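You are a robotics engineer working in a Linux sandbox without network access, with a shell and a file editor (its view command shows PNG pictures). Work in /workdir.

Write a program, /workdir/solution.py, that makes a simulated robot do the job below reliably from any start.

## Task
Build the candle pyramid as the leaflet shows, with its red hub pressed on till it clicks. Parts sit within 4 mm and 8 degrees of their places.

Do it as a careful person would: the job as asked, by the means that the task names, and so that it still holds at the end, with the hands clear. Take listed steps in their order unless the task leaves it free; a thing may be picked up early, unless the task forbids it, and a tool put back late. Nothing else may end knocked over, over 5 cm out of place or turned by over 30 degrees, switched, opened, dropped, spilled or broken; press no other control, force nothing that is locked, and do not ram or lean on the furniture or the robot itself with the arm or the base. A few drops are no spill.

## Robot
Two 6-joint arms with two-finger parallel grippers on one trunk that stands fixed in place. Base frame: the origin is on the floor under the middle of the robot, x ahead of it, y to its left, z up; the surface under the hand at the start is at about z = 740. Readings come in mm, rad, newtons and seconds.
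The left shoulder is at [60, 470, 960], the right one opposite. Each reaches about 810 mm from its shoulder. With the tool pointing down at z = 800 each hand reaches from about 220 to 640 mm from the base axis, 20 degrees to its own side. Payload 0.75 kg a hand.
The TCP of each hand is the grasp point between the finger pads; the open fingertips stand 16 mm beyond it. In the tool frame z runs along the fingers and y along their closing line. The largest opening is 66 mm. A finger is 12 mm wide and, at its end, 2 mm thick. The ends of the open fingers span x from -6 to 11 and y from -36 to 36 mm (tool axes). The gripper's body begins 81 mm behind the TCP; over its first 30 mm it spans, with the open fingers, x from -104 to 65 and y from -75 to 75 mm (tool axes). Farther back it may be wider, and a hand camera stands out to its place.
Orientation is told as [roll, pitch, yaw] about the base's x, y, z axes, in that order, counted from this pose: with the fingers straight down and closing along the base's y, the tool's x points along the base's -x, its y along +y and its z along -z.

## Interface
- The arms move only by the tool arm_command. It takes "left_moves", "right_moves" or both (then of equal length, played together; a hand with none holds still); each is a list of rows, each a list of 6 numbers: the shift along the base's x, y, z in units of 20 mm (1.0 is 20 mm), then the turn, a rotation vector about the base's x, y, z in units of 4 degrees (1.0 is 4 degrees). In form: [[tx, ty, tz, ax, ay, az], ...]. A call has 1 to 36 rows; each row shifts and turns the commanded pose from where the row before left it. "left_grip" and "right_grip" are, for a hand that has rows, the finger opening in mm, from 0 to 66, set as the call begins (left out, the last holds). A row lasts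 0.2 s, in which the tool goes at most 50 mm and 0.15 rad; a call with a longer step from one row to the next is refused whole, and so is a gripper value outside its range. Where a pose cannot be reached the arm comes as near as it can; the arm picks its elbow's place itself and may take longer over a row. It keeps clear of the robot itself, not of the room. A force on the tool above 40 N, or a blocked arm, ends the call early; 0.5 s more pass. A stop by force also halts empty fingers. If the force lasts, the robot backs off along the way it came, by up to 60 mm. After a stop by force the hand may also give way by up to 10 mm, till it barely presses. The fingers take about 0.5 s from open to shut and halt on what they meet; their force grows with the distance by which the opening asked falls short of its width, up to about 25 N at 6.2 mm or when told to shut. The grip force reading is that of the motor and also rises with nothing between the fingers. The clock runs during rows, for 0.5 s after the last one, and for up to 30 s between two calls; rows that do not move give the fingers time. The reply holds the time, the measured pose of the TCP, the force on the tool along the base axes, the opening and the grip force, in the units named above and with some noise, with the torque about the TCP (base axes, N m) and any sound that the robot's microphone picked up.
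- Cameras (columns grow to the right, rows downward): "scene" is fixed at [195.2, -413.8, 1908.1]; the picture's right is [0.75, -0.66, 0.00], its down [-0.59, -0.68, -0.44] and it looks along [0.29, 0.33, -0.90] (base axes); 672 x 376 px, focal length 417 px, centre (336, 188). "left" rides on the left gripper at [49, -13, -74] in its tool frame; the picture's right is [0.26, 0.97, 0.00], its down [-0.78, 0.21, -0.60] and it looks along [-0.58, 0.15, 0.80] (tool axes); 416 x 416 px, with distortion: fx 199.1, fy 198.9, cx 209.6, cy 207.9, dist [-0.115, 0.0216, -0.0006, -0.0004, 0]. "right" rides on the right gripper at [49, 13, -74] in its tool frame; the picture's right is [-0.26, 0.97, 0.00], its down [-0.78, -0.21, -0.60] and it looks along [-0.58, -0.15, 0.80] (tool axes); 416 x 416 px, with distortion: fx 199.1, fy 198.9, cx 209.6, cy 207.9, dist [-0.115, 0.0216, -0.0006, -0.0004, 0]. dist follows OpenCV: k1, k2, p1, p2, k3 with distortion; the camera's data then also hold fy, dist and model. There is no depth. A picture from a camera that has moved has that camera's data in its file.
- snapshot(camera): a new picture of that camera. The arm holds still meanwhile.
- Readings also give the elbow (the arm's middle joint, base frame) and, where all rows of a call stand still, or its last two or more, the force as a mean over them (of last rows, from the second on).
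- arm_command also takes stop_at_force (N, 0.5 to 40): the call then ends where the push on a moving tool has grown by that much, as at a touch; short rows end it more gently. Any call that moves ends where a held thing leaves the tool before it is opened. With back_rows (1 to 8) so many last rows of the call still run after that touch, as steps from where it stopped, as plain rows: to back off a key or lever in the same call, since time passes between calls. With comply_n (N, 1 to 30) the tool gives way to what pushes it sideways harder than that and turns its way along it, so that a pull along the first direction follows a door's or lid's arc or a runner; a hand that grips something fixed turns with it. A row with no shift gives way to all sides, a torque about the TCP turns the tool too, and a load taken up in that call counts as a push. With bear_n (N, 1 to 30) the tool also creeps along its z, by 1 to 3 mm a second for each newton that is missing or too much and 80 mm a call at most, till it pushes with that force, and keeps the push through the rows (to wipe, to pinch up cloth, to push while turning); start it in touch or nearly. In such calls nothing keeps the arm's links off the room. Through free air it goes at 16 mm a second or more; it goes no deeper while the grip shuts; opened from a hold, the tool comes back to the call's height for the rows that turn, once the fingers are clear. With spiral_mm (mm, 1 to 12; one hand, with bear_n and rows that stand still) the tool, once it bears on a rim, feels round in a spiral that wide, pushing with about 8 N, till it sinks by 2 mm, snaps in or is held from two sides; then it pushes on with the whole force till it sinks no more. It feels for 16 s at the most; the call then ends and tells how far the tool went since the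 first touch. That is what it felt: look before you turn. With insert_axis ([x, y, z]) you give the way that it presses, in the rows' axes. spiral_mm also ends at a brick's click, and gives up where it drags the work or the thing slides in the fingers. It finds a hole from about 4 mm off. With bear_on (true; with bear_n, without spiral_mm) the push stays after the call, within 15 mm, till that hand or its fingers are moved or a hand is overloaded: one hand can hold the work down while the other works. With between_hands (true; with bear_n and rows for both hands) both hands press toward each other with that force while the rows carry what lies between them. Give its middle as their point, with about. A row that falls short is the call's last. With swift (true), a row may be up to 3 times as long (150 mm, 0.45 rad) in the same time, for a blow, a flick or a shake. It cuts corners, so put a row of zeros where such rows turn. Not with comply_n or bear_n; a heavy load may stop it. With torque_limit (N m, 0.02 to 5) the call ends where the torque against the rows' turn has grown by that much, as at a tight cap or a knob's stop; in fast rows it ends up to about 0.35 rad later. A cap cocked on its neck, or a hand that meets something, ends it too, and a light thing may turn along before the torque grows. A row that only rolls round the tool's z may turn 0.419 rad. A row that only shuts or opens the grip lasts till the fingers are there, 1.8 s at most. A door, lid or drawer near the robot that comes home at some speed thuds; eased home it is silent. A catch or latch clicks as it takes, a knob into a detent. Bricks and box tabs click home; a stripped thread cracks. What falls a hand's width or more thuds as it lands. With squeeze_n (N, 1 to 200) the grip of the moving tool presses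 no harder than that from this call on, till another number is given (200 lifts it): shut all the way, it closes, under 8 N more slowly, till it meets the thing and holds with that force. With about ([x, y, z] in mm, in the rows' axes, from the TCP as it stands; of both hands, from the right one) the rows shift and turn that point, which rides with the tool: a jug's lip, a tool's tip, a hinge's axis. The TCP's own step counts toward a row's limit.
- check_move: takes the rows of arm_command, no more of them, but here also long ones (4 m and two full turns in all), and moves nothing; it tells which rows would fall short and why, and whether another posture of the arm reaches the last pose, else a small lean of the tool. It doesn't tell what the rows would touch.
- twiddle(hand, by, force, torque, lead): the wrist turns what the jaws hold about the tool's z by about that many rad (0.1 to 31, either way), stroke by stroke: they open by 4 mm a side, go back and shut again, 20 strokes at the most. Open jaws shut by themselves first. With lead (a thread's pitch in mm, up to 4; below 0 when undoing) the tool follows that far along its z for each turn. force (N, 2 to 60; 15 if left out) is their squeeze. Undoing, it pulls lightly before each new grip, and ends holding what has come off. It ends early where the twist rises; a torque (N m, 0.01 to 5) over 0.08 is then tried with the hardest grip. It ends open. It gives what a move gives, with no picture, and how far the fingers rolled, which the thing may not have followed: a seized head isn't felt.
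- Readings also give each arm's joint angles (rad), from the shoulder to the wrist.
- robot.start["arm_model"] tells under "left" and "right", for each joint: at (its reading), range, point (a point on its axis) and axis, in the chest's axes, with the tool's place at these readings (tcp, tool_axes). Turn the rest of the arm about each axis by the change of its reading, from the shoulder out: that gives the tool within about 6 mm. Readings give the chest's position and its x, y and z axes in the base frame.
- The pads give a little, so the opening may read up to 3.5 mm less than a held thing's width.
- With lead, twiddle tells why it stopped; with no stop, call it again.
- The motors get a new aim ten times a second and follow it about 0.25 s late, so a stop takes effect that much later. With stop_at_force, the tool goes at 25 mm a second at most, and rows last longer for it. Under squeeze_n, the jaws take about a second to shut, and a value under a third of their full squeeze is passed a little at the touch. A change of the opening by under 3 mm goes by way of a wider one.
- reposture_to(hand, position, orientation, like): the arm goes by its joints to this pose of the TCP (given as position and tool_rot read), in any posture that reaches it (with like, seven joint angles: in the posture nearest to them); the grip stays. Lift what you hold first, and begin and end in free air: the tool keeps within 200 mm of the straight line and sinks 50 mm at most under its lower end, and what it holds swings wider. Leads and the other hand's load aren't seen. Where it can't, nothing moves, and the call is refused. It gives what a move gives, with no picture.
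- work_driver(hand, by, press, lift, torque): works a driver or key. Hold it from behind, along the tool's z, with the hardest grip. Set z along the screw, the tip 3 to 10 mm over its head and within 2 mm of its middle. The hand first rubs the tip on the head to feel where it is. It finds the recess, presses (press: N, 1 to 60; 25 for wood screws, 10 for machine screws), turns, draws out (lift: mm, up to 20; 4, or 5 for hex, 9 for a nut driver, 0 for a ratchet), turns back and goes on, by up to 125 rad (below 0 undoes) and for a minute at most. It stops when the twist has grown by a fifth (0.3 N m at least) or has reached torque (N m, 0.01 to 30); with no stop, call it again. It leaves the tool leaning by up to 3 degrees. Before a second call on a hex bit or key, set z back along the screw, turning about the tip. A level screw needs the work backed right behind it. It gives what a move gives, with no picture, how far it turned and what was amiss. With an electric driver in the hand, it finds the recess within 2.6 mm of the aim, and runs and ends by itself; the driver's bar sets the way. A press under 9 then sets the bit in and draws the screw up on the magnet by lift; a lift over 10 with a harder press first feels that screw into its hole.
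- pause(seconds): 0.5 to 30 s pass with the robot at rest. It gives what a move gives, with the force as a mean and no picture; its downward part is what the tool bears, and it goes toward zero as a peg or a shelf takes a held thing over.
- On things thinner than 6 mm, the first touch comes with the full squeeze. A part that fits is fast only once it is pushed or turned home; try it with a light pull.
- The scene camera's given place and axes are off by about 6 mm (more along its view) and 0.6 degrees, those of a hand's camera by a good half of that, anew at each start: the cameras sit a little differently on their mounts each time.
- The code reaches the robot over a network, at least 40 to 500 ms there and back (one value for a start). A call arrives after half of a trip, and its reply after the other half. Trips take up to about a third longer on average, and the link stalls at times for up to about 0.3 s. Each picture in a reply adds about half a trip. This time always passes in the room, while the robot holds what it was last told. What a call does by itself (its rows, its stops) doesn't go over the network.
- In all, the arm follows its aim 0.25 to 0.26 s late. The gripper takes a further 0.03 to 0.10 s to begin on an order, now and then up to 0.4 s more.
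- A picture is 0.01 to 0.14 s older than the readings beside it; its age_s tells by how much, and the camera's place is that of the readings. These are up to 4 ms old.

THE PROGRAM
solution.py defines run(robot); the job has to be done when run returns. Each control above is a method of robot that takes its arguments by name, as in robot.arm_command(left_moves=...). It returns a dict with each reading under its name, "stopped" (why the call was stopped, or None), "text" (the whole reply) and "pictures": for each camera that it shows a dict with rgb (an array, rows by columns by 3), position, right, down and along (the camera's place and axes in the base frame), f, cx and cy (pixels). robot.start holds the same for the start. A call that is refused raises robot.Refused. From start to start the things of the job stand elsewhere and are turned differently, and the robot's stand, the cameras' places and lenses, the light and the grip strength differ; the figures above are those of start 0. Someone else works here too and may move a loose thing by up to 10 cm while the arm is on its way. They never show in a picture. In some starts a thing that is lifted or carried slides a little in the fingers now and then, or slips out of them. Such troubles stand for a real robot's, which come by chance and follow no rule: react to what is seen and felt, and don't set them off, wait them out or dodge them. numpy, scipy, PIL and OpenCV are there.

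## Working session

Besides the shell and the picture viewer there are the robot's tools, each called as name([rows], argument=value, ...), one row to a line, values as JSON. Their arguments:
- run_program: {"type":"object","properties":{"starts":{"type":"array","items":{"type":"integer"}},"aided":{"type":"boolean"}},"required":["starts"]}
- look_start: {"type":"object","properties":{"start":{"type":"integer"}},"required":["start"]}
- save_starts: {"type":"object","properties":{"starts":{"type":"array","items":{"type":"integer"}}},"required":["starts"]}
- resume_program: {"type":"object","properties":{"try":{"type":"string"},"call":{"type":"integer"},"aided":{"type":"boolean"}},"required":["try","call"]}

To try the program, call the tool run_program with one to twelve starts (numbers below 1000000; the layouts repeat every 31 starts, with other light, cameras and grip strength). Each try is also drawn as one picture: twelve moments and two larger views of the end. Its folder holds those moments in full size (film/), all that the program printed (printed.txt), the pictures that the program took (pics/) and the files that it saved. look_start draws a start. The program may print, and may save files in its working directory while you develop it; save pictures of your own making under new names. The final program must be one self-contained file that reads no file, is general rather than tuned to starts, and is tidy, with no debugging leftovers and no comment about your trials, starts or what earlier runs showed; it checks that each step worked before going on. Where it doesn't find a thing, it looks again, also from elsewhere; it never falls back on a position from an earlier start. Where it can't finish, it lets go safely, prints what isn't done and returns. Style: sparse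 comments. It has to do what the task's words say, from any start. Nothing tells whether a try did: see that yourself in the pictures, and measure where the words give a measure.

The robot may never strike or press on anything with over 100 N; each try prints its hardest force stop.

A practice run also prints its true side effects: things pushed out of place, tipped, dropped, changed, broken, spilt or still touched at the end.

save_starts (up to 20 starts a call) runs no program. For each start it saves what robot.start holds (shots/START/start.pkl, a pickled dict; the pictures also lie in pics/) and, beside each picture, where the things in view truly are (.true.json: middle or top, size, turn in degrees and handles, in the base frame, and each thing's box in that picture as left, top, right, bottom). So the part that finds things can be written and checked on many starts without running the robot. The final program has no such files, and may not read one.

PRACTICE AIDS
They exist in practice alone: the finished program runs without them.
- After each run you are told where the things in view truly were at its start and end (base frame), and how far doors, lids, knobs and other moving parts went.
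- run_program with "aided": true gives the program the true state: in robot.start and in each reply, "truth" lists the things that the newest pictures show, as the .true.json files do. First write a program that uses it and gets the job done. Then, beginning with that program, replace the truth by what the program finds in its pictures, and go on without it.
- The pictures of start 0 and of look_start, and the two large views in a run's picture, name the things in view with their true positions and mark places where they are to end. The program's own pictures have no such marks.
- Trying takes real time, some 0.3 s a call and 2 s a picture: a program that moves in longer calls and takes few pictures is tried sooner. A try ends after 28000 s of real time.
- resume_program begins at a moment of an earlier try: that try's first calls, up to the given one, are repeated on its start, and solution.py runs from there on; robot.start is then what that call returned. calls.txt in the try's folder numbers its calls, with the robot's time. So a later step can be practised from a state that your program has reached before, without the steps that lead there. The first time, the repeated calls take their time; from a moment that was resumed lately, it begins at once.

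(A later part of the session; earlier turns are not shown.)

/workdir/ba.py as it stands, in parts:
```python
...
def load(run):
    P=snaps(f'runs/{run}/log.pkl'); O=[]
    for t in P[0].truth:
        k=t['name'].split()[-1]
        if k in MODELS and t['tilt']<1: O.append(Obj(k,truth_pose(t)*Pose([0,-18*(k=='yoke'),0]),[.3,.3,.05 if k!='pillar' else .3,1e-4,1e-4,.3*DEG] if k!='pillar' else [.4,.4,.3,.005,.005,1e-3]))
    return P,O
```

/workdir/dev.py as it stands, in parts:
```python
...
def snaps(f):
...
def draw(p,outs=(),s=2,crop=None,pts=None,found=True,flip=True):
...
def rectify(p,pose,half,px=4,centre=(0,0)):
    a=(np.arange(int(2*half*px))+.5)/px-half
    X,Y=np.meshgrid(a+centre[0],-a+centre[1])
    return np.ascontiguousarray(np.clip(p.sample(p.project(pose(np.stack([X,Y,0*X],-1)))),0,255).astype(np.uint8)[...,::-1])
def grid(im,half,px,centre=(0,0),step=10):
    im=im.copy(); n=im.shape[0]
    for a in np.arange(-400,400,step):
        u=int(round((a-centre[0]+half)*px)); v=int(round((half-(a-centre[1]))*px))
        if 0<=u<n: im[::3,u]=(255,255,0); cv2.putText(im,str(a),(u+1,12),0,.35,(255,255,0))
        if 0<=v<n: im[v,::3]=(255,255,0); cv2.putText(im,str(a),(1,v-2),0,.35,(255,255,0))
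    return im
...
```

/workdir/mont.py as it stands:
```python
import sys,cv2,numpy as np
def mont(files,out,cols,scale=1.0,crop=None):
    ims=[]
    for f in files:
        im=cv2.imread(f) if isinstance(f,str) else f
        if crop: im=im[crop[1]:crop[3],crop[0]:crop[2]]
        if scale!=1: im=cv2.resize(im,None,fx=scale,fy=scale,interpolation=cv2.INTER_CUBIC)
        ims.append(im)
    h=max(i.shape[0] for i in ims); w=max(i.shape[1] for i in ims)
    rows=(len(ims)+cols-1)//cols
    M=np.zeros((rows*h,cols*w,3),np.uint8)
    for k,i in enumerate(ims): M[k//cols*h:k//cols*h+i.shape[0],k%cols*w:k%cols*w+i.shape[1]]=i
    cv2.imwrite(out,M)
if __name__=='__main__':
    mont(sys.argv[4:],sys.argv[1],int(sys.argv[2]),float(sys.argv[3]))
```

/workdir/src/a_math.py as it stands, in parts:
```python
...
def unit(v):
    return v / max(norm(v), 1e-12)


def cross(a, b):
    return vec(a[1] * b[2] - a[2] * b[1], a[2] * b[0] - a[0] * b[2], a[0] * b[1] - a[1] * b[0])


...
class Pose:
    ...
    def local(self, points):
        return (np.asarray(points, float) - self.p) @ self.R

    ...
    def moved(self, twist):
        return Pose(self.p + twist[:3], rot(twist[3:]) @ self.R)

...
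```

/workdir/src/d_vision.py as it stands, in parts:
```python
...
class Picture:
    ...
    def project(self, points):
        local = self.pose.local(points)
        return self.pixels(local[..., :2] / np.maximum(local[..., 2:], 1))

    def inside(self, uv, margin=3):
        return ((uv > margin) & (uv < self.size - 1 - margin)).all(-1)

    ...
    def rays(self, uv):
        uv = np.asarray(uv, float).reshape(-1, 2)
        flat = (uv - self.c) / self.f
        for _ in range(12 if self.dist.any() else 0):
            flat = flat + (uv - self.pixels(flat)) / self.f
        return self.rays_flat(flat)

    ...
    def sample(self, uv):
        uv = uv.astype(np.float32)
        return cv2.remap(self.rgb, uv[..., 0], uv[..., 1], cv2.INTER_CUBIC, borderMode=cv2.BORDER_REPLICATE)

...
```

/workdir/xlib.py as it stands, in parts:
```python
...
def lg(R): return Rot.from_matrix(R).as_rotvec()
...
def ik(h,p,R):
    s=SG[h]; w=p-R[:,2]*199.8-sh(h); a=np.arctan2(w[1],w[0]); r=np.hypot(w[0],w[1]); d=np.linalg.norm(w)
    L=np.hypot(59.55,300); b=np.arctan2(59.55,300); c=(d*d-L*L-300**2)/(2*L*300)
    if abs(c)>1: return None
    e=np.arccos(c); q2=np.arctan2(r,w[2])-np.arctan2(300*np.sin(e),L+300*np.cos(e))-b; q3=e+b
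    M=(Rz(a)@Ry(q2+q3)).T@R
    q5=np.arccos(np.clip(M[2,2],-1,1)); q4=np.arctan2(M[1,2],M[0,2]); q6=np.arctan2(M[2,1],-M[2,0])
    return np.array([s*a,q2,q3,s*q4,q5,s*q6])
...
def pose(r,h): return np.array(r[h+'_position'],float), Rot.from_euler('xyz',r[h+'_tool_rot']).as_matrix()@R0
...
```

```bash
cd /workdir; rm g1.pkl; cat > an4.py <<'E'
from xlib import *
np.set_printoptions(precision=2,suppress=True,linewidth=200)
for run in ('008_start40','008_start52'):
    L=pickle.load(open(f'runs/{run}/log.pkl','rb'))
    r=None
    M={'left':[], 'right':[]}
    for i,e in enumerate(L):
        if e[0]=='snapshot':
            for n,d in e[2]['pictures'].items():
                if n=='scene': continue
                p,R=pose(r,n); C=np.array([d['right'],d['down'],d['along']]).T
                M[n].append(np.r_[R.T@(np.array(d['position'])-p), lg(R.T@C)/D])
        elif 'left_position' in e[2]: r=e[2]
    for n in M: print(n,np.mean(M[n],0),np.std(M[n],0))
    print(L[-1][2]['text'])
    print([ (k) for k in L[-1][2]])
    print(d.keys())
    for i,e in enumerate(L[-60:-25]):
        r=e[2]; c=e[3]['left']; qc=ik('left',*c); q=ik('left',*pose(r,'left'))
        print(len(e[1]['left_moves']),'%.1f'%r['time'],(qc-ik('left',*L[-61+i][3]['left']))*1e3,(qc-q)*1e3,r['left_wrist_force'],r['left_wrist_torque'])
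E
python an4.py
```

```text
left [ 48.85 -13.27 -73.13 -31.14 -23.95  72.57] [0.07 0.07 0.17 0.04 0.05 0.02]
right [ 47.85  12.44 -73.91 -25.68 -33.38 100.93] [0.11 0.14 0.13 0.03 0.05 0.01]
time: 238.3
left_position: [470.7, 5.1, 857.1]
left_tool_rot: [-0.01, -0.944, -0.873]
left_wrist_force: [-3.1, 5.7, 3.3]
left_mean force: [-2.75, 6.33, 2.88]
left_wrist_torque: [-0.05, -0.06, -0.09]
left_width: 40.2
left_gripper_force: 0.0
left_joint angles: [0.834, 0.641, 0.0, 1.62, 2.541, 0.073, -2.567]
left_elbow: [216.0, 300.7, 1166.3]
right_position: [260.4, -419.9, 1067.8]
right_tool_rot: [0.018, -0.175, 0.177]
right_wrist_force: [-0.1, 0.1, -0.1]
right_mean force: [-0.04, 0.22, -0.17]
right_wrist_torque: [0.03, 0.0, 0.0]
right_width: 40.4
right_gripper_force: 0.0
right_joint angles: [0.237, -0.623, 0.0, 2.107, 0.007, 1.485, 0.058]
right_elbow: [-62.6, -500.7, 1238.4]
left joints allow a turn about the tool's z of: [0.698, -5.76]
chest position: [-0.1, -0.0, 959.9]
chest axes: [[1.0, 0.0, 0.0], [0.0, 1.0, 0.0], [0.0, 0.0, 1.0]]
['stopped', 'text', 'time', 'left_position', 'left_tool_rot', 'left_wrist_force', 'left_mean force', 'left_wrist_torque', 'left_width', 'left_gripper_force', 'left_joint angles', 'left_elbow', 'right_position', 'right_tool_rot', 'right_wrist_force', 'right_mean force', 'right_wrist_torque', 'right_width', 'right_gripper_force', 'right_joint angles', 'right_elbow', "left joints allow a turn about the tool's z of", 'chest position', 'chest axes', 'pictures']
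dict_keys(['position', 'right', 'down', 'along', 'f', 'cx', 'cy', 'fy', 'dist', 'model', 'age_s', 'rgb'])
1 170.9 [-14.08 -14.72   3.95   8.05  10.29 -19.71] [ -1.62 -15.17 -22.15 -16.81   8.11  12.15] [0.7, -2.5, -4.3] [-0.08, -0.1, 0.06]
1 171.8 [0. 0. 0. 0. 0. 0.] [ -0.68 -14.95 -21.77 -18.86   7.59  14.63] [1.6, -2.1, -4.8] [-0.06, -0.08, 0.04]
1 172.7 [0. 0. 0. 0. 0. 0.] [ -0.34 -14.79 -20.86 -19.05   6.53  15.11] [1.7, -3.0, -4.4] [-0.05, -0.06, 0.05]
36 180.6 [   -5.86   190.79   -33.89  2894.59  -618.8  -2965.07] [   2.17   14.62  -25.4   278.49  -55.29 -278.41] [-2.7, 4.7, 4.0] [-0.05, 0.0, -0.06]
3 181.9 [0. 0. 0. 0. 0. 0.] [   1.61    4.91  -23.34  159.8    -9.42 -154.78] [-4.1, 5.2, 2.5] [-0.08, -0.04, -0.05]
1 182.8 [ -5.05   6.15  -4.73 -45.62   2.53  42.55] [  -1.53    3.27  -22.39  169.07   -7.04 -165.18] [-5.4, 6.7, 3.2] [-0.03, -0.03, 0.05]
2 183.8 [  5.16 -23.37  17.52  29.73  -6.8  -26.55] [   4.55  -20.17   -7.37  193.13  -10.92 -190.22] [5.7, -6.5, -4.8] [-0.13, -0.08, -0.06]
1 184.8 [ -4.93  20.03 -23.32 -69.05  -1.85  66.12] [  -0.85   -0.03  -28.23  153.03  -11.07 -149.19] [-4.3, 5.9, 1.7] [-0.06, -0.03, -0.04]
2 185.8 [ -5.38  -5.91   5.07 -62.53   0.86  59.31] [  -1.26   -5.87  -21.73  149.18  -10.05 -145.49] [-2.0, 1.5, -1.0] [-0.02, -0.02, -0.02]
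1 186.7 [ -3.32   2.53  -2.84 -36.52   0.85  34.53] [  -0.71   -3.52  -24.4   155.39  -10.26 -152.46] [-2.9, 4.9, 2.2] [0.08, -0.01, 0.04]
2 187.8 [  9.67  -9.6   -5.26   8.49 -16.69  -2.5 ] [   8.92  -13.32  -25.24  188.09  -14.63 -183.59] [-1.0, 3.6, -1.1] [-0.08, -0.06, -0.07]
2 188.9 [   5.14   35.58   -9.71  196.07   22.9  -193.28] [  11.58    4.77  -21.1   235.65   -2.12 -229.96] [-4.3, 7.1, 4.4] [0.14, 0.09, 0.05]
2 190.0 [  -9.43  -18.55   13.76 -115.33   -2.26  109.69] [   1.55  -15.39   -6.33  176.41   -7.53 -173.54] [1.9, -5.4, -4.1] [0.06, -0.02, -0.03]
1 191.0 [ -1.84  -9.    -0.55 -72.73  -8.17  71.77] [  -0.66  -22.46   -9.    152.18  -12.51 -150.4 ] [4.2, -7.7, -6.5] [-0.06, -0.04, -0.02]
1 191.9 [0. 0. 0. 0. 0. 0.] [  -0.18  -21.72  -10.02  163.15  -13.37 -157.47] [4.1, -6.5, -6.6] [-0.06, -0.05, -0.07]
1 192.8 [0. 0. 0. 0. 0. 0.] [  -0.03  -21.32  -10.39  164.58  -13.41 -158.81] [3.2, -6.3, -5.5] [-0.06, -0.04, -0.03]
2 193.9 [  4.18  11.49  -8.27  65.1    1.62 -62.64] [   4.62   -9.6   -18.11  212.41  -11.27 -210.51] [0.0, 1.2, -1.3] [-0.02, 0.01, -0.03]
1 194.8 [  -7.58    0.    -17.72 -221.82  -12.82  217.56] [   2.83   -9.73  -27.    163.71  -19.73 -163.18] [-0.9, 3.7, 0.1] [-0.05, -0.04, -0.09]
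2 195.9 [ -4.61   3.68  14.2   95.46  17.1  -98.52] [ -0.29  -5.63 -13.02  55.19 -10.13 -54.88] [2.6, -5.0, -0.9] [0.11, 0.07, 0.07]
1 196.8 [  15.12   -2.79   21.49  234.17   12.85 -225.32] [  9.21  -8.39 -12.34 101.34  -7.94 -97.16] [4.2, -5.6, -1.1] [0.09, 0.08, 0.09]
2 197.9 [  -5.46   23.9   -42.73 -135.36  -16.33  132.3 ] [  2.94   4.23 -29.33  76.11 -14.95 -71.44] [-6.0, 7.5, 3.0] [-0.07, -0.05, -0.02]
2 199.1 [   9.21  -11.33   54.6   223.36   39.46 -218.28] [   8.71   -6.88   -8.5   109.38   -6.38 -107.15] [4.2, -4.6, -1.0] [0.12, 0.09, 0.05]
3 200.4 [ -5.46 -47.2   61.55 -13.89  14.87  10.33] [  3.05 -21.39  -8.59  93.63  -6.89 -87.11] [5.3, -8.8, -5.2] [0.13, 0.04, 0.03]
1 201.3 [ 12.86  -1.52 -14.47  66.85 -17.39 -58.71] [  12.09  -22.28  -22.47  144.66  -10.14 -139.77] [1.4, 1.4, -5.1] [-0.12, -0.08, -0.03]
4 202.8 [-24.85  62.4   21.65 -46.48  85.85  29.67] [ -1.74   6.22 -10.19  56.8   -4.1  -55.81] [1.0, -1.4, 2.8] [0.13, 0.11, 0.01]
1 203.7 [0. 0. 0. 0. 0. 0.] [ -1.76   5.84 -10.81  55.55  -5.08 -54.54] [1.4, -1.1, 3.6] [0.12, 0.11, 0.01]
1 204.7 [0. 0. 0. 0. 0. 0.] [ -1.66   6.19 -11.42  57.78  -3.4  -56.68] [0.1, -1.2, 3.3] [0.11, 0.09, 0.03]
2 205.8 [ -15.77  -11.92  -44.19 -162.45  -51.37  153.52] [ -1.1   -7.14 -25.79  63.21 -10.63 -61.38] [-4.0, 3.8, -1.4] [-0.09, -0.06, -0.06]
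2 206.9 [  2.53  -9.87 -17.55 -62.83 -26.21  65.05] [  1.82 -15.57 -24.73  87.09  -8.15 -81.52] [-2.1, 1.8, -3.7] [-0.1, -0.06, -0.05]
2 208.0 [ 16.67  26.08 -70.74 -71.47 -45.87  82.48] [   7.5     5.67  -24.55  104.96   -9.98 -101.8 ] [-5.1, 7.3, 3.1] [-0.03, -0.06, -0.01]
2 209.1 [  2.35  -8.13  12.42  51.07   3.05 -49.72] [   8.1    -4.7   -10.76  110.6    -8.15 -110.12] [0.6, -0.2, 1.2] [0.06, 0.02, 0.03]
2 210.2 [   6.15   20.53    8.85  171.03   26.17 -167.71] [   8.3     3.72   -5.33  122.64   -3.44 -119.32] [1.2, -0.8, 3.3] [0.11, 0.09, 0.02]
3 211.5 [  -8.98  -24.6    -3.99 -195.34  -24.51  190.3 ] [ -0.52 -20.94 -10.84  95.99 -11.6  -91.76] [3.6, -5.5, -6.3] [-0.04, -0.05, -0.09]
1 212.4 [ -0.3  -17.6   35.29  82.87  16.32 -83.34] [  -0.88  -22.3    -7.04  105.88   -5.64 -103.  ] [5.8, -6.5, -5.4] [0.11, 0.05, 0.06]
2 213.5 [  13.46  -29.49   28.52  116.15   -4.1  -107.95] [   8.35  -21.33   -9.58  139.43  -10.32 -138.32] [7.0, -7.4, -5.4] [-0.05, 0.01, -0.02]
left [ 48.82 -12.94 -73.35 -31.1  -24.02  72.43] [0.08 0.07 0.04 0.04 0.03 0.03]
right [ 48.07  12.16 -74.2  -25.66 -33.32 100.75] [0.05 0.12 0.07 0.02 0.03 0.01]
time: 238.0
left_position: [467.9, 26.3, 839.0]
left_tool_rot: [-0.024, -0.923, -0.86]
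left_wrist_force: [6.5, -6.0, -4.6]
left_mean force: [6.32, -6.49, -4.48]
left_wrist_torque: [0.13, 0.09, 0.07]
left_width: 40.1
left_gripper_force: 0.1
left_joint angles: [0.805, 0.637, 0.0, 1.693, 2.58, 0.129, -2.618]
left_elbow: [217.4, 304.9, 1163.2]
right_position: [259.0, -417.9, 1066.3]
right_tool_rot: [0.017, -0.176, 0.176]
right_wrist_force: [-0.5, -0.4, 0.0]
right_mean force: [0.0, 0.2, 0.11]
right_wrist_torque: [0.0, 0.0, 0.0]
right_width: 40.0
right_gripper_force: 0.0
right_joint angles: [0.251, -0.63, 0.0, 2.117, 0.003, 1.478, 0.073]
right_elbow: [-63.1, -501.3, 1235.6]
left joints allow a turn about the tool's z of: [0.524, -5.76]
chest position: [-0.0, -0.0, 960.0]
chest axes: [[1.0, 0.0, 0.0], [0.0, 1.0, 0.0], [0.0, 0.0, 1.0]]
['stopped', 'text', 'time', 'left_position', 'left_tool_rot', 'left_wrist_force', 'left_mean force', 'left_wrist_torque', 'left_width', 'left_gripper_force', 'left_joint angles', 'left_elbow', 'right_position', 'right_tool_rot', 'right_wrist_force', 'right_mean force', 'right_wrist_torque', 'right_width', 'right_gripper_force', 'right_joint angles', 'right_elbow', "left joints allow a turn about the tool's z of", 'chest position', 'chest axes', 'pictures']
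dict_keys(['position', 'right', 'down', 'along', 'f', 'cx', 'cy', 'fy', 'dist', 'model', 'age_s', 'rgb'])
1 166.4 [0. 0. 0. 0. 0. 0.] [  4.77 -14.46  -9.65 -27.62   0.79  28.8 ] [5.8, -8.5, -3.0] [0.11, 0.03, 0.07]
1 167.3 [0. 0. 0. 0. 0. 0.] [  4.91 -13.67 -10.88 -27.64   2.23  28.96] [5.1, -7.7, -2.3] [0.14, 0.09, 0.05]
2 168.4 [ 27.1  -10.92   3.69 -14.1    7.95  36.12] [ 12.03 -14.49 -10.3  -32.41   7.18  40.95] [5.8, -5.8, -3.4] [-0.1, -0.06, -0.06]
3 169.8 [-18.25  -2.85  45.32   8.1  -42.98 -22.54] [  3.89 -13.5  -10.86 -28.63   2.26  29.32] [5.8, -7.1, -2.6] [0.11, 0.07, 0.04]
2 170.9 [ -1.33  14.87 -57.19   2.22  42.27  -3.74] [  2.93   1.32 -21.77 -26.25   4.29  25.93] [-4.4, 3.7, -1.1] [-0.05, -0.07, 0.05]
2 172.1 [  1.12  -8.44  22.43  -1.07 -13.96   2.13] [  4.06  -7.07  -8.26 -27.24   0.2   28.  ] [4.1, -6.0, -1.7] [0.08, 0.11, 0.04]
1 173.0 [-2.74 -2.05  5.24  1.37 -3.25 -3.58] [  2.18  -8.89  -9.29 -26.3    2.99  25.57] [3.6, -6.6, -1.0] [0.15, 0.02, 0.04]
3 174.4 [-39.41  32.62 -20.8   21.2  -12.38 -53.41] [  4.59  10.01 -27.9  -29.3    3.79  28.77] [-6.0, 5.4, 1.8] [0.11, 0.07, 0.06]
1 175.3 [13.04  3.89 -7.82 -7.09  4.04 17.77] [ 13.6   11.54 -28.72 -35.26   7.23  43.74] [-4.9, 7.5, 1.5] [-0.11, -0.06, -0.04]
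2 176.5 [13.32 -3.25 12.24 -7.5  -8.79 18.48] [ 11.55   6.45 -14.45 -31.77   1.45  40.08] [0.4, 1.5, 1.3] [0.08, 0.13, -0.07]
1 177.4 [ -1.95 -16.17  27.67   0.78 -11.53  -2.31] [  9.83  -8.76 -11.24 -31.1    3.42  37.17] [6.3, -4.8, -1.5] [0.07, 0.06, -0.04]
1 178.4 [0. 0. 0. 0. 0. 0.] [  9.82  -8.55 -11.99 -31.11   3.97  37.16] [5.4, -5.4, -1.2] [0.08, 0.11, -0.06]
1 179.3 [0. 0. 0. 0. 0. 0.] [  9.66  -8.37 -12.32 -31.02   4.11  36.94] [4.7, -4.8, -2.0] [0.08, 0.08, -0.05]
36 187.5 [   25.59   195.77   -77.15  2878.76  -579.79 -2923.83] [  11.51    7.83  -23.28  227.54  -27.23 -227.29] [-2.9, 7.3, 4.0] [-0.1, -0.02, -0.05]
2 188.6 [0. 0. 0. 0. 0. 0.] [  10.87    1.77  -21.49  178.82  -15.02 -178.74] [-2.5, 5.9, 3.0] [-0.13, -0.05, -0.05]
1 189.5 [ -2.68   1.77  32.98  68.28  34.21 -70.31] [   8.61    3.21   -8.26  166.35   -6.55 -162.29] [1.4, -0.9, 2.9] [0.14, 0.07, 0.08]
2 190.7 [ 12.41  -1.76 -34.25  31.77 -37.17 -23.86] [  11.72    1.16  -25.55  211.13  -17.88 -202.94] [-4.3, 6.9, 2.3] [-0.1, -0.06, -0.06]
2 191.8 [ -15.91    0.6    -6.23 -195.45   -1.99  185.92] [   3.83    1.43  -26.19  149.66  -17.42 -143.66] [-5.4, 5.5, 2.2] [-0.01, -0.04, -0.01]
1 192.8 [ -0.92  -5.86  -5.28 -78.26  -9.9   77.86] [   3.95   -4.69  -26.15  166.29  -20.49 -161.21] [-2.2, 4.7, 0.7] [-0.05, -0.04, -0.1]
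2 193.9 [   0.99   35.75  -54.45 -167.18  -16.5   168.02] [  4.06   3.64 -29.51  88.75 -25.02 -82.31] [-4.9, 6.0, 4.4] [-0.09, -0.04, -0.1]
3 195.2 [  15.14  -70.87  129.93  479.21   51.77 -470.71] [  13.83  -23.91   -9.3   211.49  -10.63 -205.6 ] [6.3, -7.5, -4.8] [0.12, 0.11, 0.04]
1 196.2 [ -5.18  17.16 -19.15 -47.13  -1.31  43.97] [   7.91   -5.32  -25.35  175.79  -10.67 -168.21] [-2.8, 3.9, -0.5] [0.1, 0.02, 0.01]
1 197.1 [0. 0. 0. 0. 0. 0.] [   7.7    -5.24  -24.87  171.26  -10.96 -163.25] [-2.6, 2.9, -1.2] [0.07, 0.04, -0.01]
1 198.1 [0. 0. 0. 0. 0. 0.] [   7.72   -5.15  -24.16  174.08  -10.22 -166.07] [-2.5, 2.6, -0.6] [0.1, 0.03, 0.03]
2 199.2 [ -12.11  -15.43  -12.61 -213.31  -24.19  206.29] [   3.82  -20.48  -26.44  163.18  -19.98 -156.92] [-0.7, -0.5, -4.6] [-0.12, -0.08, -0.08]
1 200.2 [ -2.56  -2.15   9.16  10.36   7.24 -12.  ] [   5.    -20.9   -17.52  170.94  -14.36 -165.91] [4.3, -4.7, -4.7] [0.14, 0.07, 0.04]
3 201.5 [  2.19  69.61 -55.79  76.73  12.37 -75.61] [   7.17    5.16  -26.88  160.3   -12.37 -158.59] [-3.3, 5.6, 4.8] [0.12, 0.08, 0.05]
1 202.4 [  -9.24   -0.44  -25.23 -218.27  -20.52  213.11] [  2.4    3.09 -29.71  86.62 -21.59 -85.99] [-3.9, 6.6, 3.1] [-0.12, -0.03, -0.08]
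2 203.6 [  0.32   0.11   6.25  45.78   5.42 -45.7 ] [   4.2     2.85  -22.33  162.77  -17.13 -159.95] [-2.5, 1.4, 3.2] [0.04, 0.04, 0.02]
1 204.6 [  22.16   -0.85  -10.77  184.82  -17.5  -171.39] [  11.07    1.07  -26.67  261.97  -18.61 -256.48] [-3.5, 6.3, 2.6] [-0.07, -0.03, -0.07]
2 205.8 [  1.06   0.3    6.28  43.6    6.09 -43.02] [  12.04    1.32  -19.72  338.15  -10.89 -326.81] [-2.6, 4.4, 2.9] [0.08, -0.02, 0.02]
2 207.0 [ -24.91  -27.34    8.13 -454.06   -7.94  439.49] [   6.52  -24.57  -13.96  143.59  -20.85 -137.07] [3.1, -6.9, -6.2] [0.14, -0.01, 0.08]
3 208.3 [   -6.15    31.08   -89.63 -1218.57   -11.44  1216.16] [   3.95    2.43  -29.05 -407.88  -20.02  412.28] [-3.9, 4.1, 5.7] [0.05, -0.04, 0.05]
1 209.3 [0. 0. 0. 0. 0. 0.] [   3.76    2.26  -28.25 -398.03  -19.36  406.94] [-4.7, 5.3, 4.9] [0.06, -0.08, 0.08]
1 210.2 [0. 0. 0. 0. 0. 0.] [   4.07    1.88  -27.52 -392.18  -19.6   401.25] [-4.9, 4.2, 4.6] [0.04, -0.11, 0.06]
```

```bash
cd /workdir; cat > t5.py <<'E'
from dev import *
P=snaps('runs/008_start40/log.pkl')
ims=[]
for p in P:
    print(p.name,p.reading.get(p.name+'_width'))
Q=[p for p in P if p.name=='left'][1:]
def gam(im): return (255*(im/255.)**0.5).astype(np.uint8)
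ims=[gam(draw(p,s=2)[0:480,100:760]) for p in (Q[0],Q[2],Q[3],Q[4])]
cv2.imwrite('v/a.png',np.vstack([np.hstack(ims[:2]),np.hstack(ims[2:])]))
P=snaps('runs/007_start52/log.pkl')[-12:]
ims=[gam(draw(p,s=1)) for p in P]
cv2.imwrite('v/b.png',np.vstack([np.hstack(ims[i:i+4]) for i in (0,4,8)]))
E
python t5.py
```

```text
scene None
right 66.1
left 66.1
scene None
left 66.1
left 49.9
left 29.9
left 14.8
left 0.1
right 66.1
right 49.9
right 30.0
right 15.0
right 0.0
```

View /workdir/v/a.png

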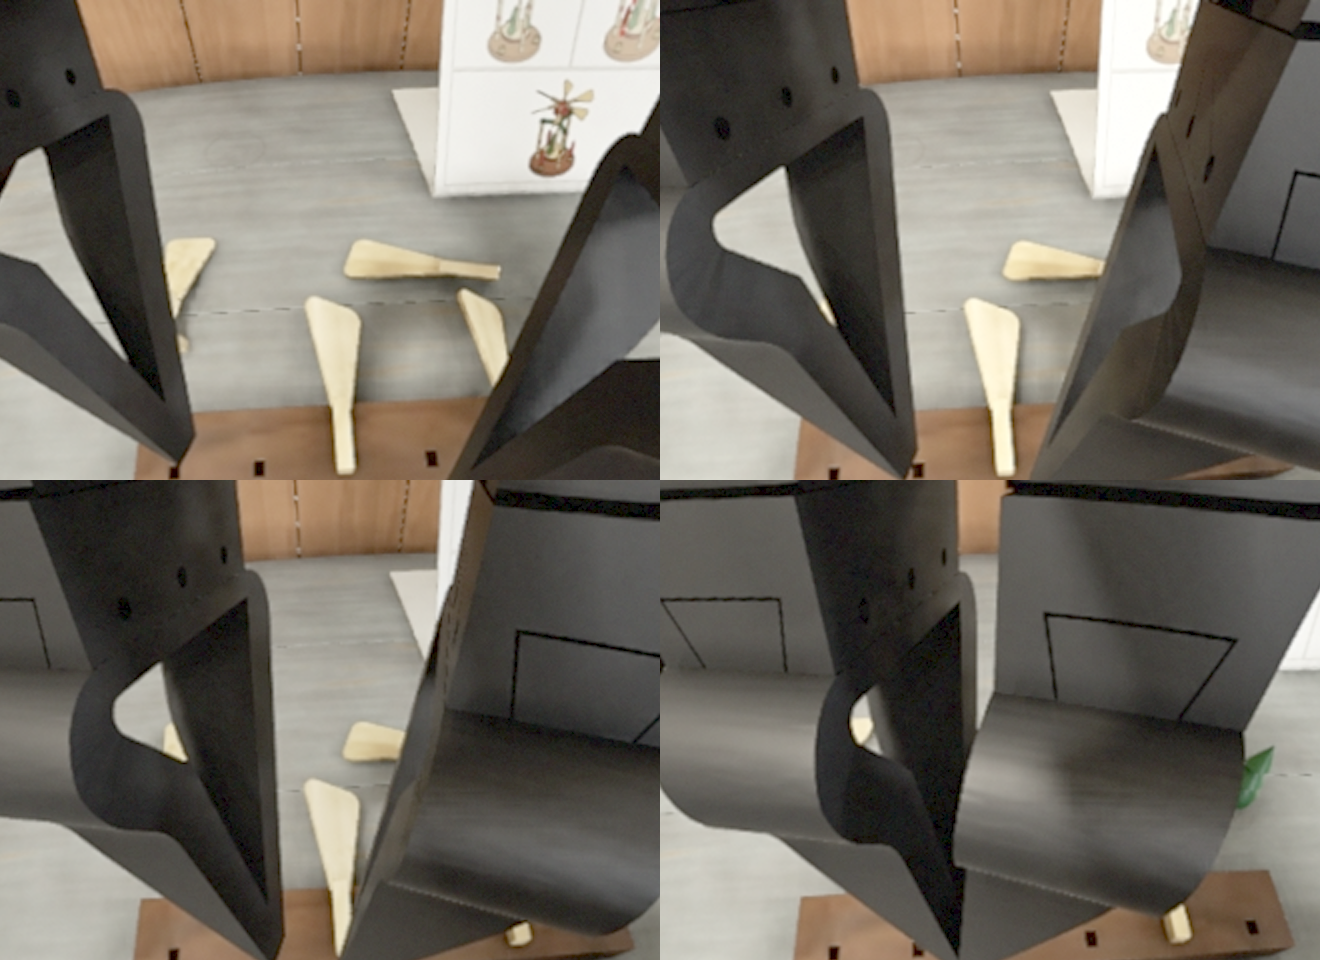

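View /workdir/v/b.png

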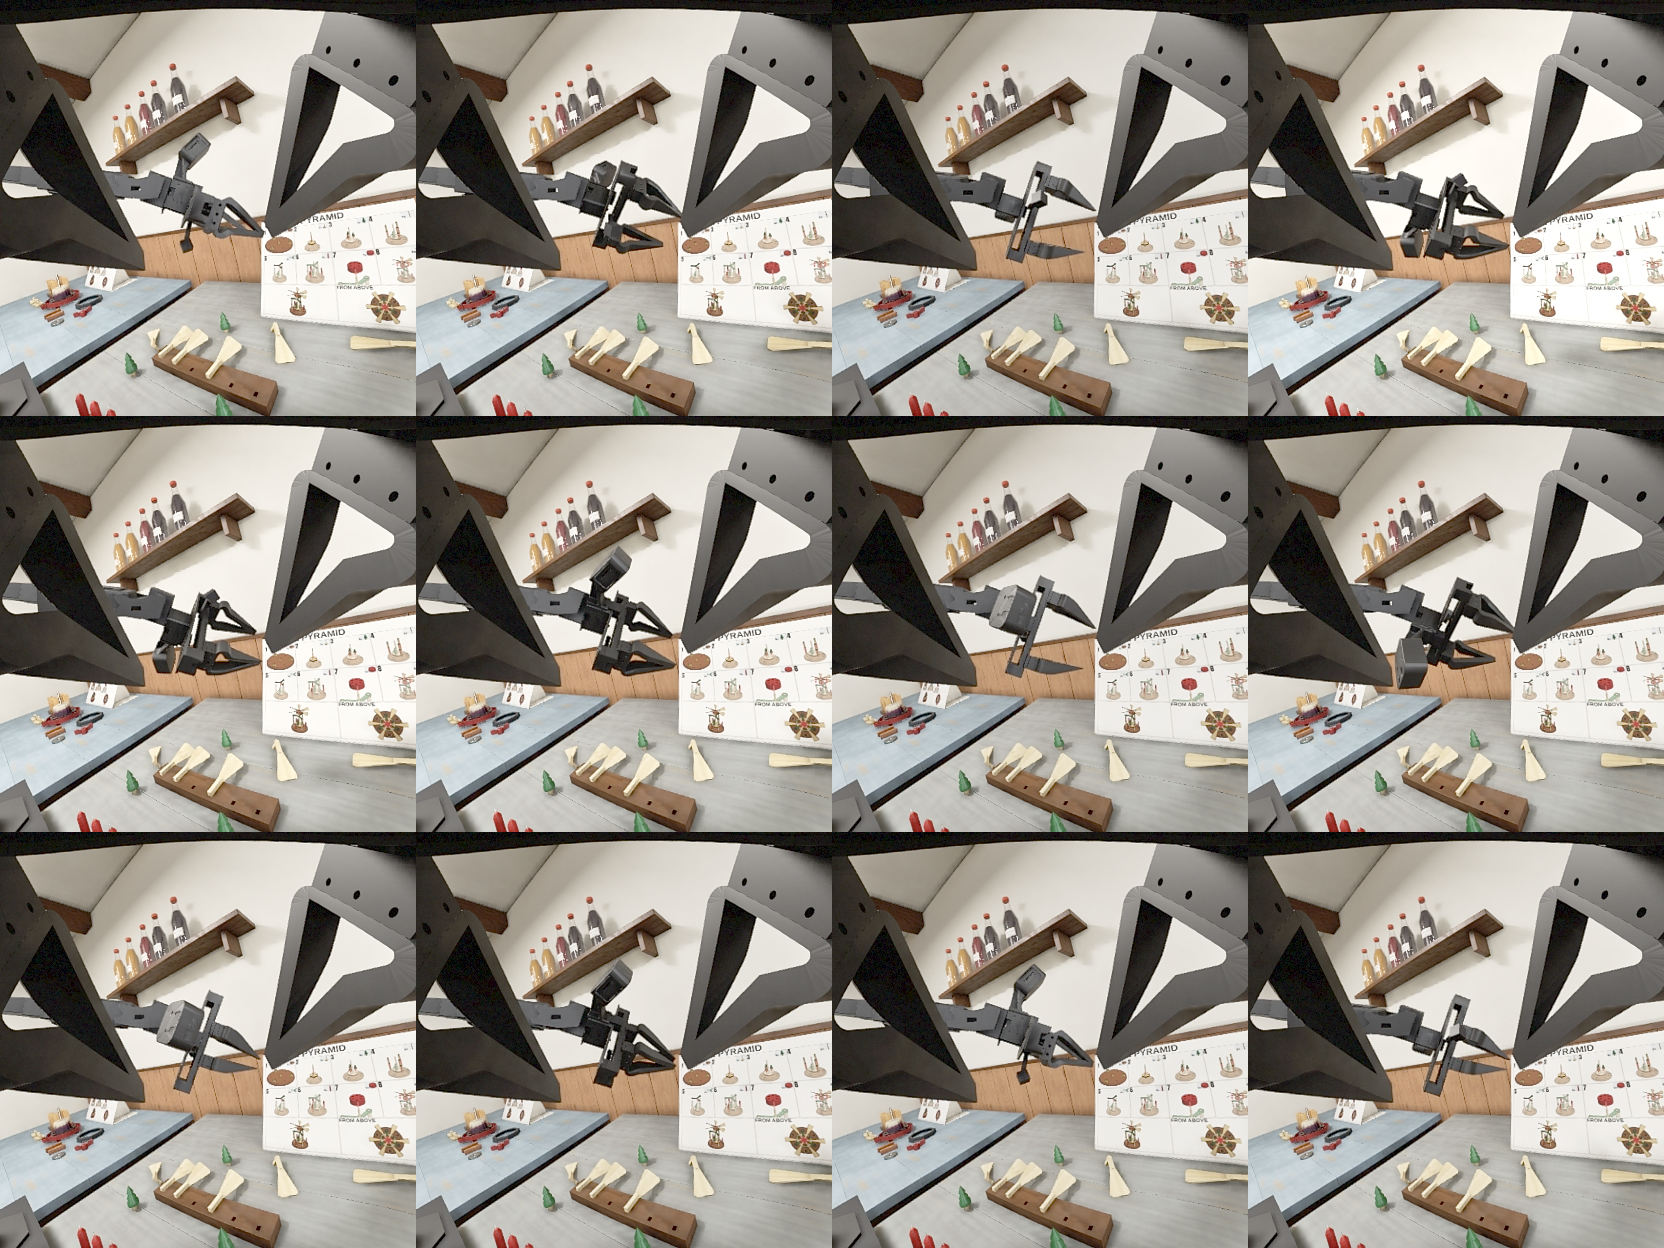

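```bash
cd /workdir; cat t4.py; cat > t5.py <<'E'
from dev import *
MOUNT={'left':Pose([48.85,-13.1,-73.3],rot(vec(-31.13,-23.98,72.5)*DEG)),'right':Pose([48.2,12.6,-74.1],rot(vec(-25.68,-33.38,100.85)*DEG))}
def gam(im): return (255*(im/255.)**0.5).astype(np.uint8)
rows=[]
for run in ('008_start40','008_start52'):
    P=snaps(f'runs/{run}/log.pkl'); ims=[]
    for h in HANDS:
        p=[p for p in P if p.name==h][1]; p.pose=MOUNT[h]; w=p.reading[h+'_width']
        for s in (-1,1):
            pl=Pose([0,s*w/2,0],np.array([EX,EZ,-EY]).T)
            ims.append(grid(gam(rectify(p,pl,50,4,(0,-25))),50,4,(0,-25)))
    rows.append(np.hstack(ims))
cv2.imwrite('v/a.png',np.vstack(rows))
E
python t5.py
```

```text
from ba import *
import xlib
G,_=pickle.load(open('g2.pkl','rb'))
def chain(h,q):
    s=xlib.SG[h]; S=xlib.sh(h); A=rot_z(s*q[0]); ax=[s*EZ,A[:,1]]; pt=[S,S]; A=A@rot_y(q[1]); E=S+A@[59.55,0,300]; ax.append(A[:,1]); pt.append(E)
    A=A@rot_y(q[2]); W=E+A@[0,0,300]; ax.append(s*A[:,2]); A=A@rot_z(s*q[3]); ax.append(A[:,1]); A=A@rot_y(q[4]); ax.append(s*A[:,2]); A=A@rot_z(s*q[5]); pt+=[W,W,W]
    return np.array(ax),np.array(pt),Pose(W+A[:,2]*199.8,A)
def gtorque(h,q):
    ax,pt,T=chain(h,q); S,E,W=pt[1],pt[2],pt[3]
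    M=[(1,0.8,(S+E)/2),(2,0.55,(E+W)/2),(4,0.3,W+T.R[:,2]*30),(5,0.6,T([-15,0,-110]))]
    return np.array([sum(m*9.81e-3*ax[j]@cross(c-pt[j],-EZ) for k,m,c in M if k>=j) for j in range(6)])
for P,O in G:
  for h in HANDS:
    D=[]
    for p in P:
        if p.name!=h: continue
        q=xlib.ik(h,*xlib.pose(p.reading,h)); ax,pt,T=chain(h,q)
        J=np.array([np.r_[cross(a,p.told.p-c),a] for a,c in zip(ax,pt)]).T
        C=np.linalg.inv(p.info+np.diag(1/np.array([15,15,15,.08,.08,.08])**2))*4
        D.append((p.told.twist_to(p.pose),J,in_axes(T.R),gtorque(h,q),C,q,p))
    def fit(cols,sig,show=False):
        A=[cols(d) for d in D]; w=np.ones(len(D))
        for it in range(6):
            Ws=[np.linalg.inv(d[4]+np.diag(np.array([.3,.3,.3,.001,.001,.001])**2))*k for d,k in zip(D,w)]
            H=np.diag(1/np.array(sig)**2)+sum(a.T@W@a for a,W in zip(A,Ws)); x=np.linalg.solve(H,sum(a.T@W@d[0] for a,W,d in zip(A,Ws,D)))
            R=np.array([d[0]-a@x for a,d in zip(A,D)]); chi=np.array([r@W@r/k for r,W,k in zip(R,Ws,w)]); w=1/(1+chi/(2*np.median(chi)))
        return x,R,np.median(chi)
    U=[1,1,1,DEG,DEG,DEG]
    print(h,len(D),'raw',np.mean([d[0] for d in D],0)/U,np.std([d[0] for d in D],0)/U)
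    m=[3,3,3,.01,.01,.01]
    for name,cols,sig in [('mount',lambda d:d[2],[10]*3+[.1]*3),('off+mount',lambda d:np.c_[d[1],d[2]],[.05]*6+m),('+grav',lambda d:np.c_[d[1],d[2],d[1]*d[3]],[.05]*6+m+[.01,.01,.01,.1,.1,.1]),
       ('+sgn',lambda d:np.c_[d[1],d[2],d[1]*d[3],d[1]*np.tanh(d[3]/.05)],[.05]*6+m+[.01,.01,.01,.1,.1,.1]+[.02]*6),
       ('+scale',lambda d:np.c_[d[1],d[2],d[1]*d[3],d[1]*d[5]],[.05]*6+m+[.01,.01,.01,.1,.1,.1]+[.02]*6),
       ('+base',lambda d:np.c_[d[1],d[2],d[1]*d[3],lever(d[6].told.p-xlib.sh(h))],[.05]*6+m+[.01,.01,.01,.1,.1,.1]+[5,5,5,.02,.02,.02])]:
        x,R,chi=fit(cols,sig); print('  ',name,'chi %.1f'%chi,np.median(np.abs(R),0)*1.5/U,(x/np.where(np.array(sig)<1,DEG,1)).round(1).tolist() if name!='mount' else '')
```

View /workdir/v/a.png

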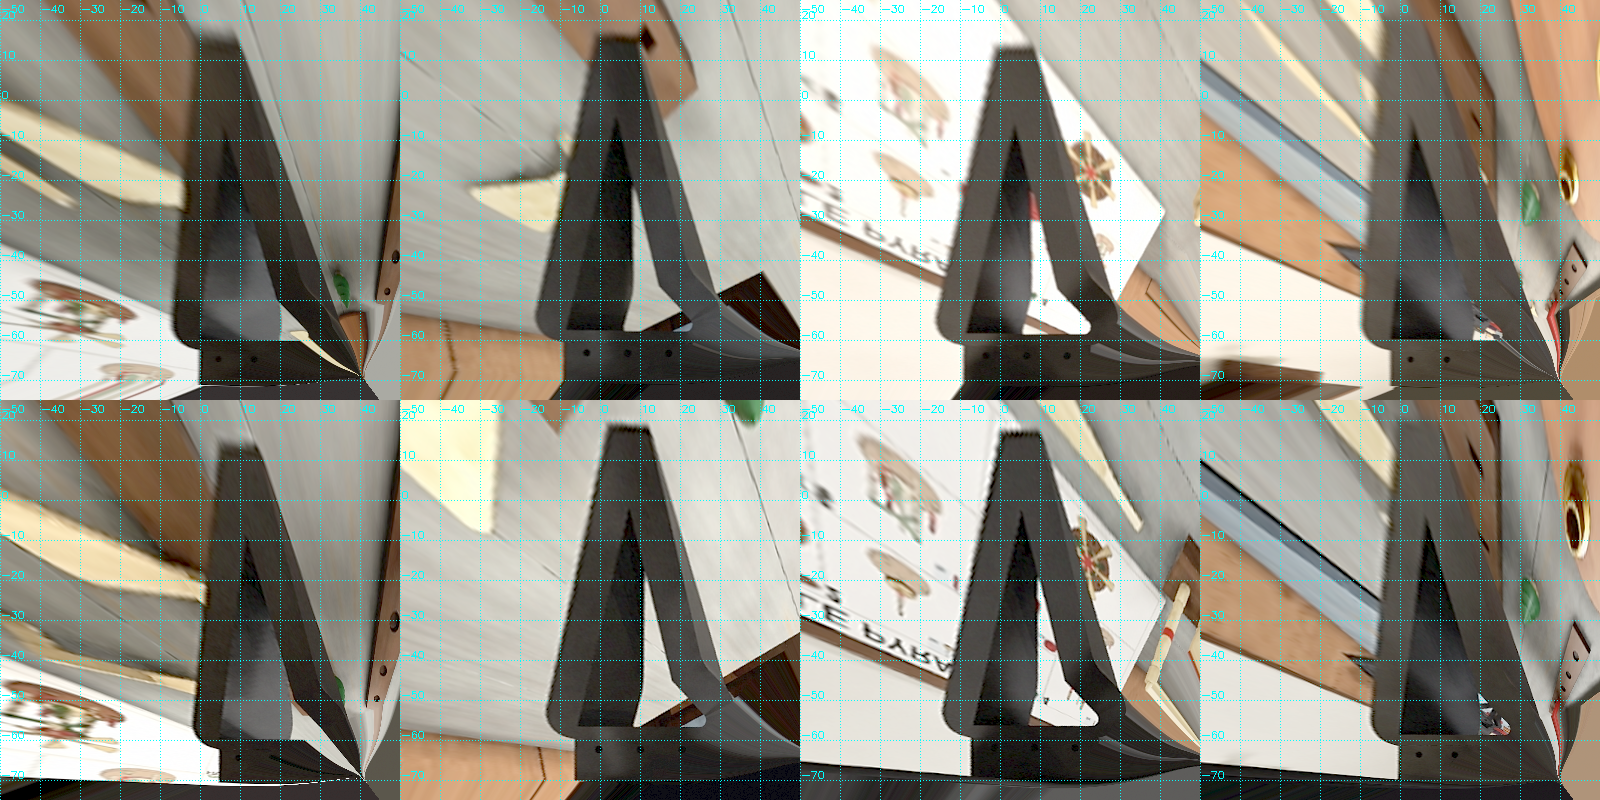

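```bash
cd /workdir; cat > t6.py <<'E'
from dev import *
from scipy.optimize import least_squares
MOUNT={'left':Pose([48.85,-13.1,-73.3],rot(vec(-31.13,-23.98,72.5)*DEG)),'right':Pose([48.2,12.6,-74.1],rot(vec(-25.68,-33.38,100.85)*DEG))}
G=[]
for run in ('008_start40','008_start52'):
    P=snaps(f'runs/{run}/log.pkl')
    for h in HANDS: G.append((h,[p for p in P if p.name==h][:5]))
for run in ('007_start3','005_start0','006_start31','006_start33','006_start36','006_start37'):
    P=snaps(f'runs/{run}/log.pkl')
    for h in HANDS: G.append((h,[p for p in P if p.name==h][:3]))
# back-inner (tip,root), front-outer (tip,root)
x0=np.array([-3,0,16, -19,5,-48, 8,2,16, 24,12,-40.])
def lines(x,s,w):
    Q=x[:12].reshape(4,3)*[1,s,1]+[0,s*w/2,0]
    return [(Q[0],Q[1]),(Q[3],Q[2]),(Q[2]-[0,s*x[7],0],Q[0])]
M=np.zeros((len(G),6)); x=x0.copy(); SM=np.array([2.5]*3+[.006]*3)
for reach in (16,10,5,3,2):
    obs=[]
    for g,(h,P) in enumerate(G):
        for p in P:
            p.pose=MOUNT[h].moved(M[g]); w=p.reading[h+'_width']; p.dots=[]
            for s in (-1,1):
                c=p.project(vec(3,s*(w/2+3),-5))
                if w<40 and s*MOUNT[h].p[1]>0: use=(1,)
                else: use=(0,1,2) if w>20 else (1,)
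                for k,(a,b) in enumerate(lines(x,s,w)):
                    if k not in use: continue
                    t=np.linspace(.08,.92,14)[:,None] if k<2 else np.array([[.4],[.6]])
                    uv=p.project(a+(b-a)*t); d=p.project(a+(b-a)*(t+.01))-uv; n=d[:,::-1]*(1,-1)/norm(d,axis=1,keepdims=True); n*=np.sign(((uv-c)*n).sum(1))[:,None]
                    o=np.arange(-reach-1,reach+1.01,.25); I=p.sample(uv[:,None]+n[:,None]*o[:,None]).mean(2); dI=I[:,8:]-I[:,:-8]; j=dI.argmax(1)
                    good=(dI.max(1)>35)&p.inside(uv); e=(uv+n*o[4:-4][j][:,None])[good]; p.dots+=list(e)
                    if len(e): obs.append((g,s,w,k,p.rays(e)@p.pose.R))
    def res(v):
        m=v[12:].reshape(-1,6); C=[MOUNT[h].moved(m[g]) for g,(h,_) in enumerate(G)]; R=[]
        for g,s,w,k,d in obs:
            a,b=C[g].local(np.array(lines(v,s,w)[k])); R.append(d@unit(cross(a,b))*199/0.6)
        return np.concatenate(R+[(m/SM).ravel()/3,(v[:12]-x0)/np.array([5,.3,.01,10,10,.01,5,.5,.01,10,10,.01])/3])
    v=least_squares(res,np.r_[x,M.ravel()],loss='cauchy',f_scale=max(1,reach/3),x_scale=np.r_[np.ones(12),np.tile(SM,len(G))],max_nfev=12).x; x=v[:12]; M=v[12:].reshape(-1,6)
    print(reach,x,np.median(np.abs(res(v)))*.6)
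print(M/[1,1,1,DEG,DEG,DEG]); print(M.mean(0))
ims=[]
for h,P in G[:4]:
    for p in (P[1],P[3]):
        w=p.reading[h+'_width']; pts=np.concatenate([a+(b-a)*np.linspace(0,1,12)[:,None] for s in (-1,1) for a,b in lines(x,s,w)])
        ims.append(draw(p,s=1,pts=pts)[:300])
cv2.imwrite('v/a.png',np.vstack([np.hstack(ims[:4]),np.hstack(ims[4:])]))
E
time python t6.py
```

```text
16 [ -1.45  -0.04  15.99 -20.08   4.3  -47.99   7.97   3.39  16.01  23.1   15.77 -39.98] 0.31855979292532965
10 [ -1.48  -0.07  16.   -24.77   6.46 -48.     8.21   2.13  16.    19.33  27.13 -40.  ] 0.11364292948641136
5 [ -1.44  -0.08  16.   -24.83   6.5  -48.     8.09   2.47  16.    19.43  26.8  -40.  ] 0.08839463771878046
3 [ -1.41  -0.1   16.   -24.88   6.52 -48.     8.08   2.53  16.    19.46  26.73 -40.  ] 0.045125542229130115
2 [ -1.47  -0.06  16.   -24.79   6.48 -48.     8.05   2.56  16.    19.46  26.66 -40.  ] 0.028774096089512688
[[ 0.24 -0.4   0.1  -0.18 -0.48 -0.11]
 [ 0.9   0.92  0.14 -0.2   0.04  0.15]
 [-4.25  0.59 -1.34 -0.04 -0.18 -0.16]
 [-1.51  1.36 -2.27  0.34 -0.04  0.43]
 [ 0.62 -0.53  1.78  0.31  0.19  0.11]
 [ 0.06  2.93  4.94  0.02 -0.28 -0.29]
 [-0.78 -3.41  5.53 -0.51  0.06 -0.39]
 [ 0.03 -0.6   0.85  0.12 -0.09 -0.19]
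 [ 4.23  0.73 -7.08 -0.07  0.35 -0.19]
 [ 3.05  1.9  -1.2   0.11 -0.12 -0.16]
 [-2.49 -1.76  0.66  0.04  0.22 -0.06]
 [-4.04  1.23  0.4   0.1   0.22  0.16]
 [-1.64 -0.86 -0.83 -0.   -0.31 -0.18]
 [ 1.36  3.2  -1.17  0.01  0.22  0.05]
 [ 2.94  3.68  0.16 -0.04 -0.01 -0.15]
 [ 1.12 -0.66 -2.53  0.34  0.13 -0.05]]
[-0.01  0.52 -0.12  0.   -0.   -0.  ]
real	0m58.652s
user	0m57.467s
sys	0m0.831s
```

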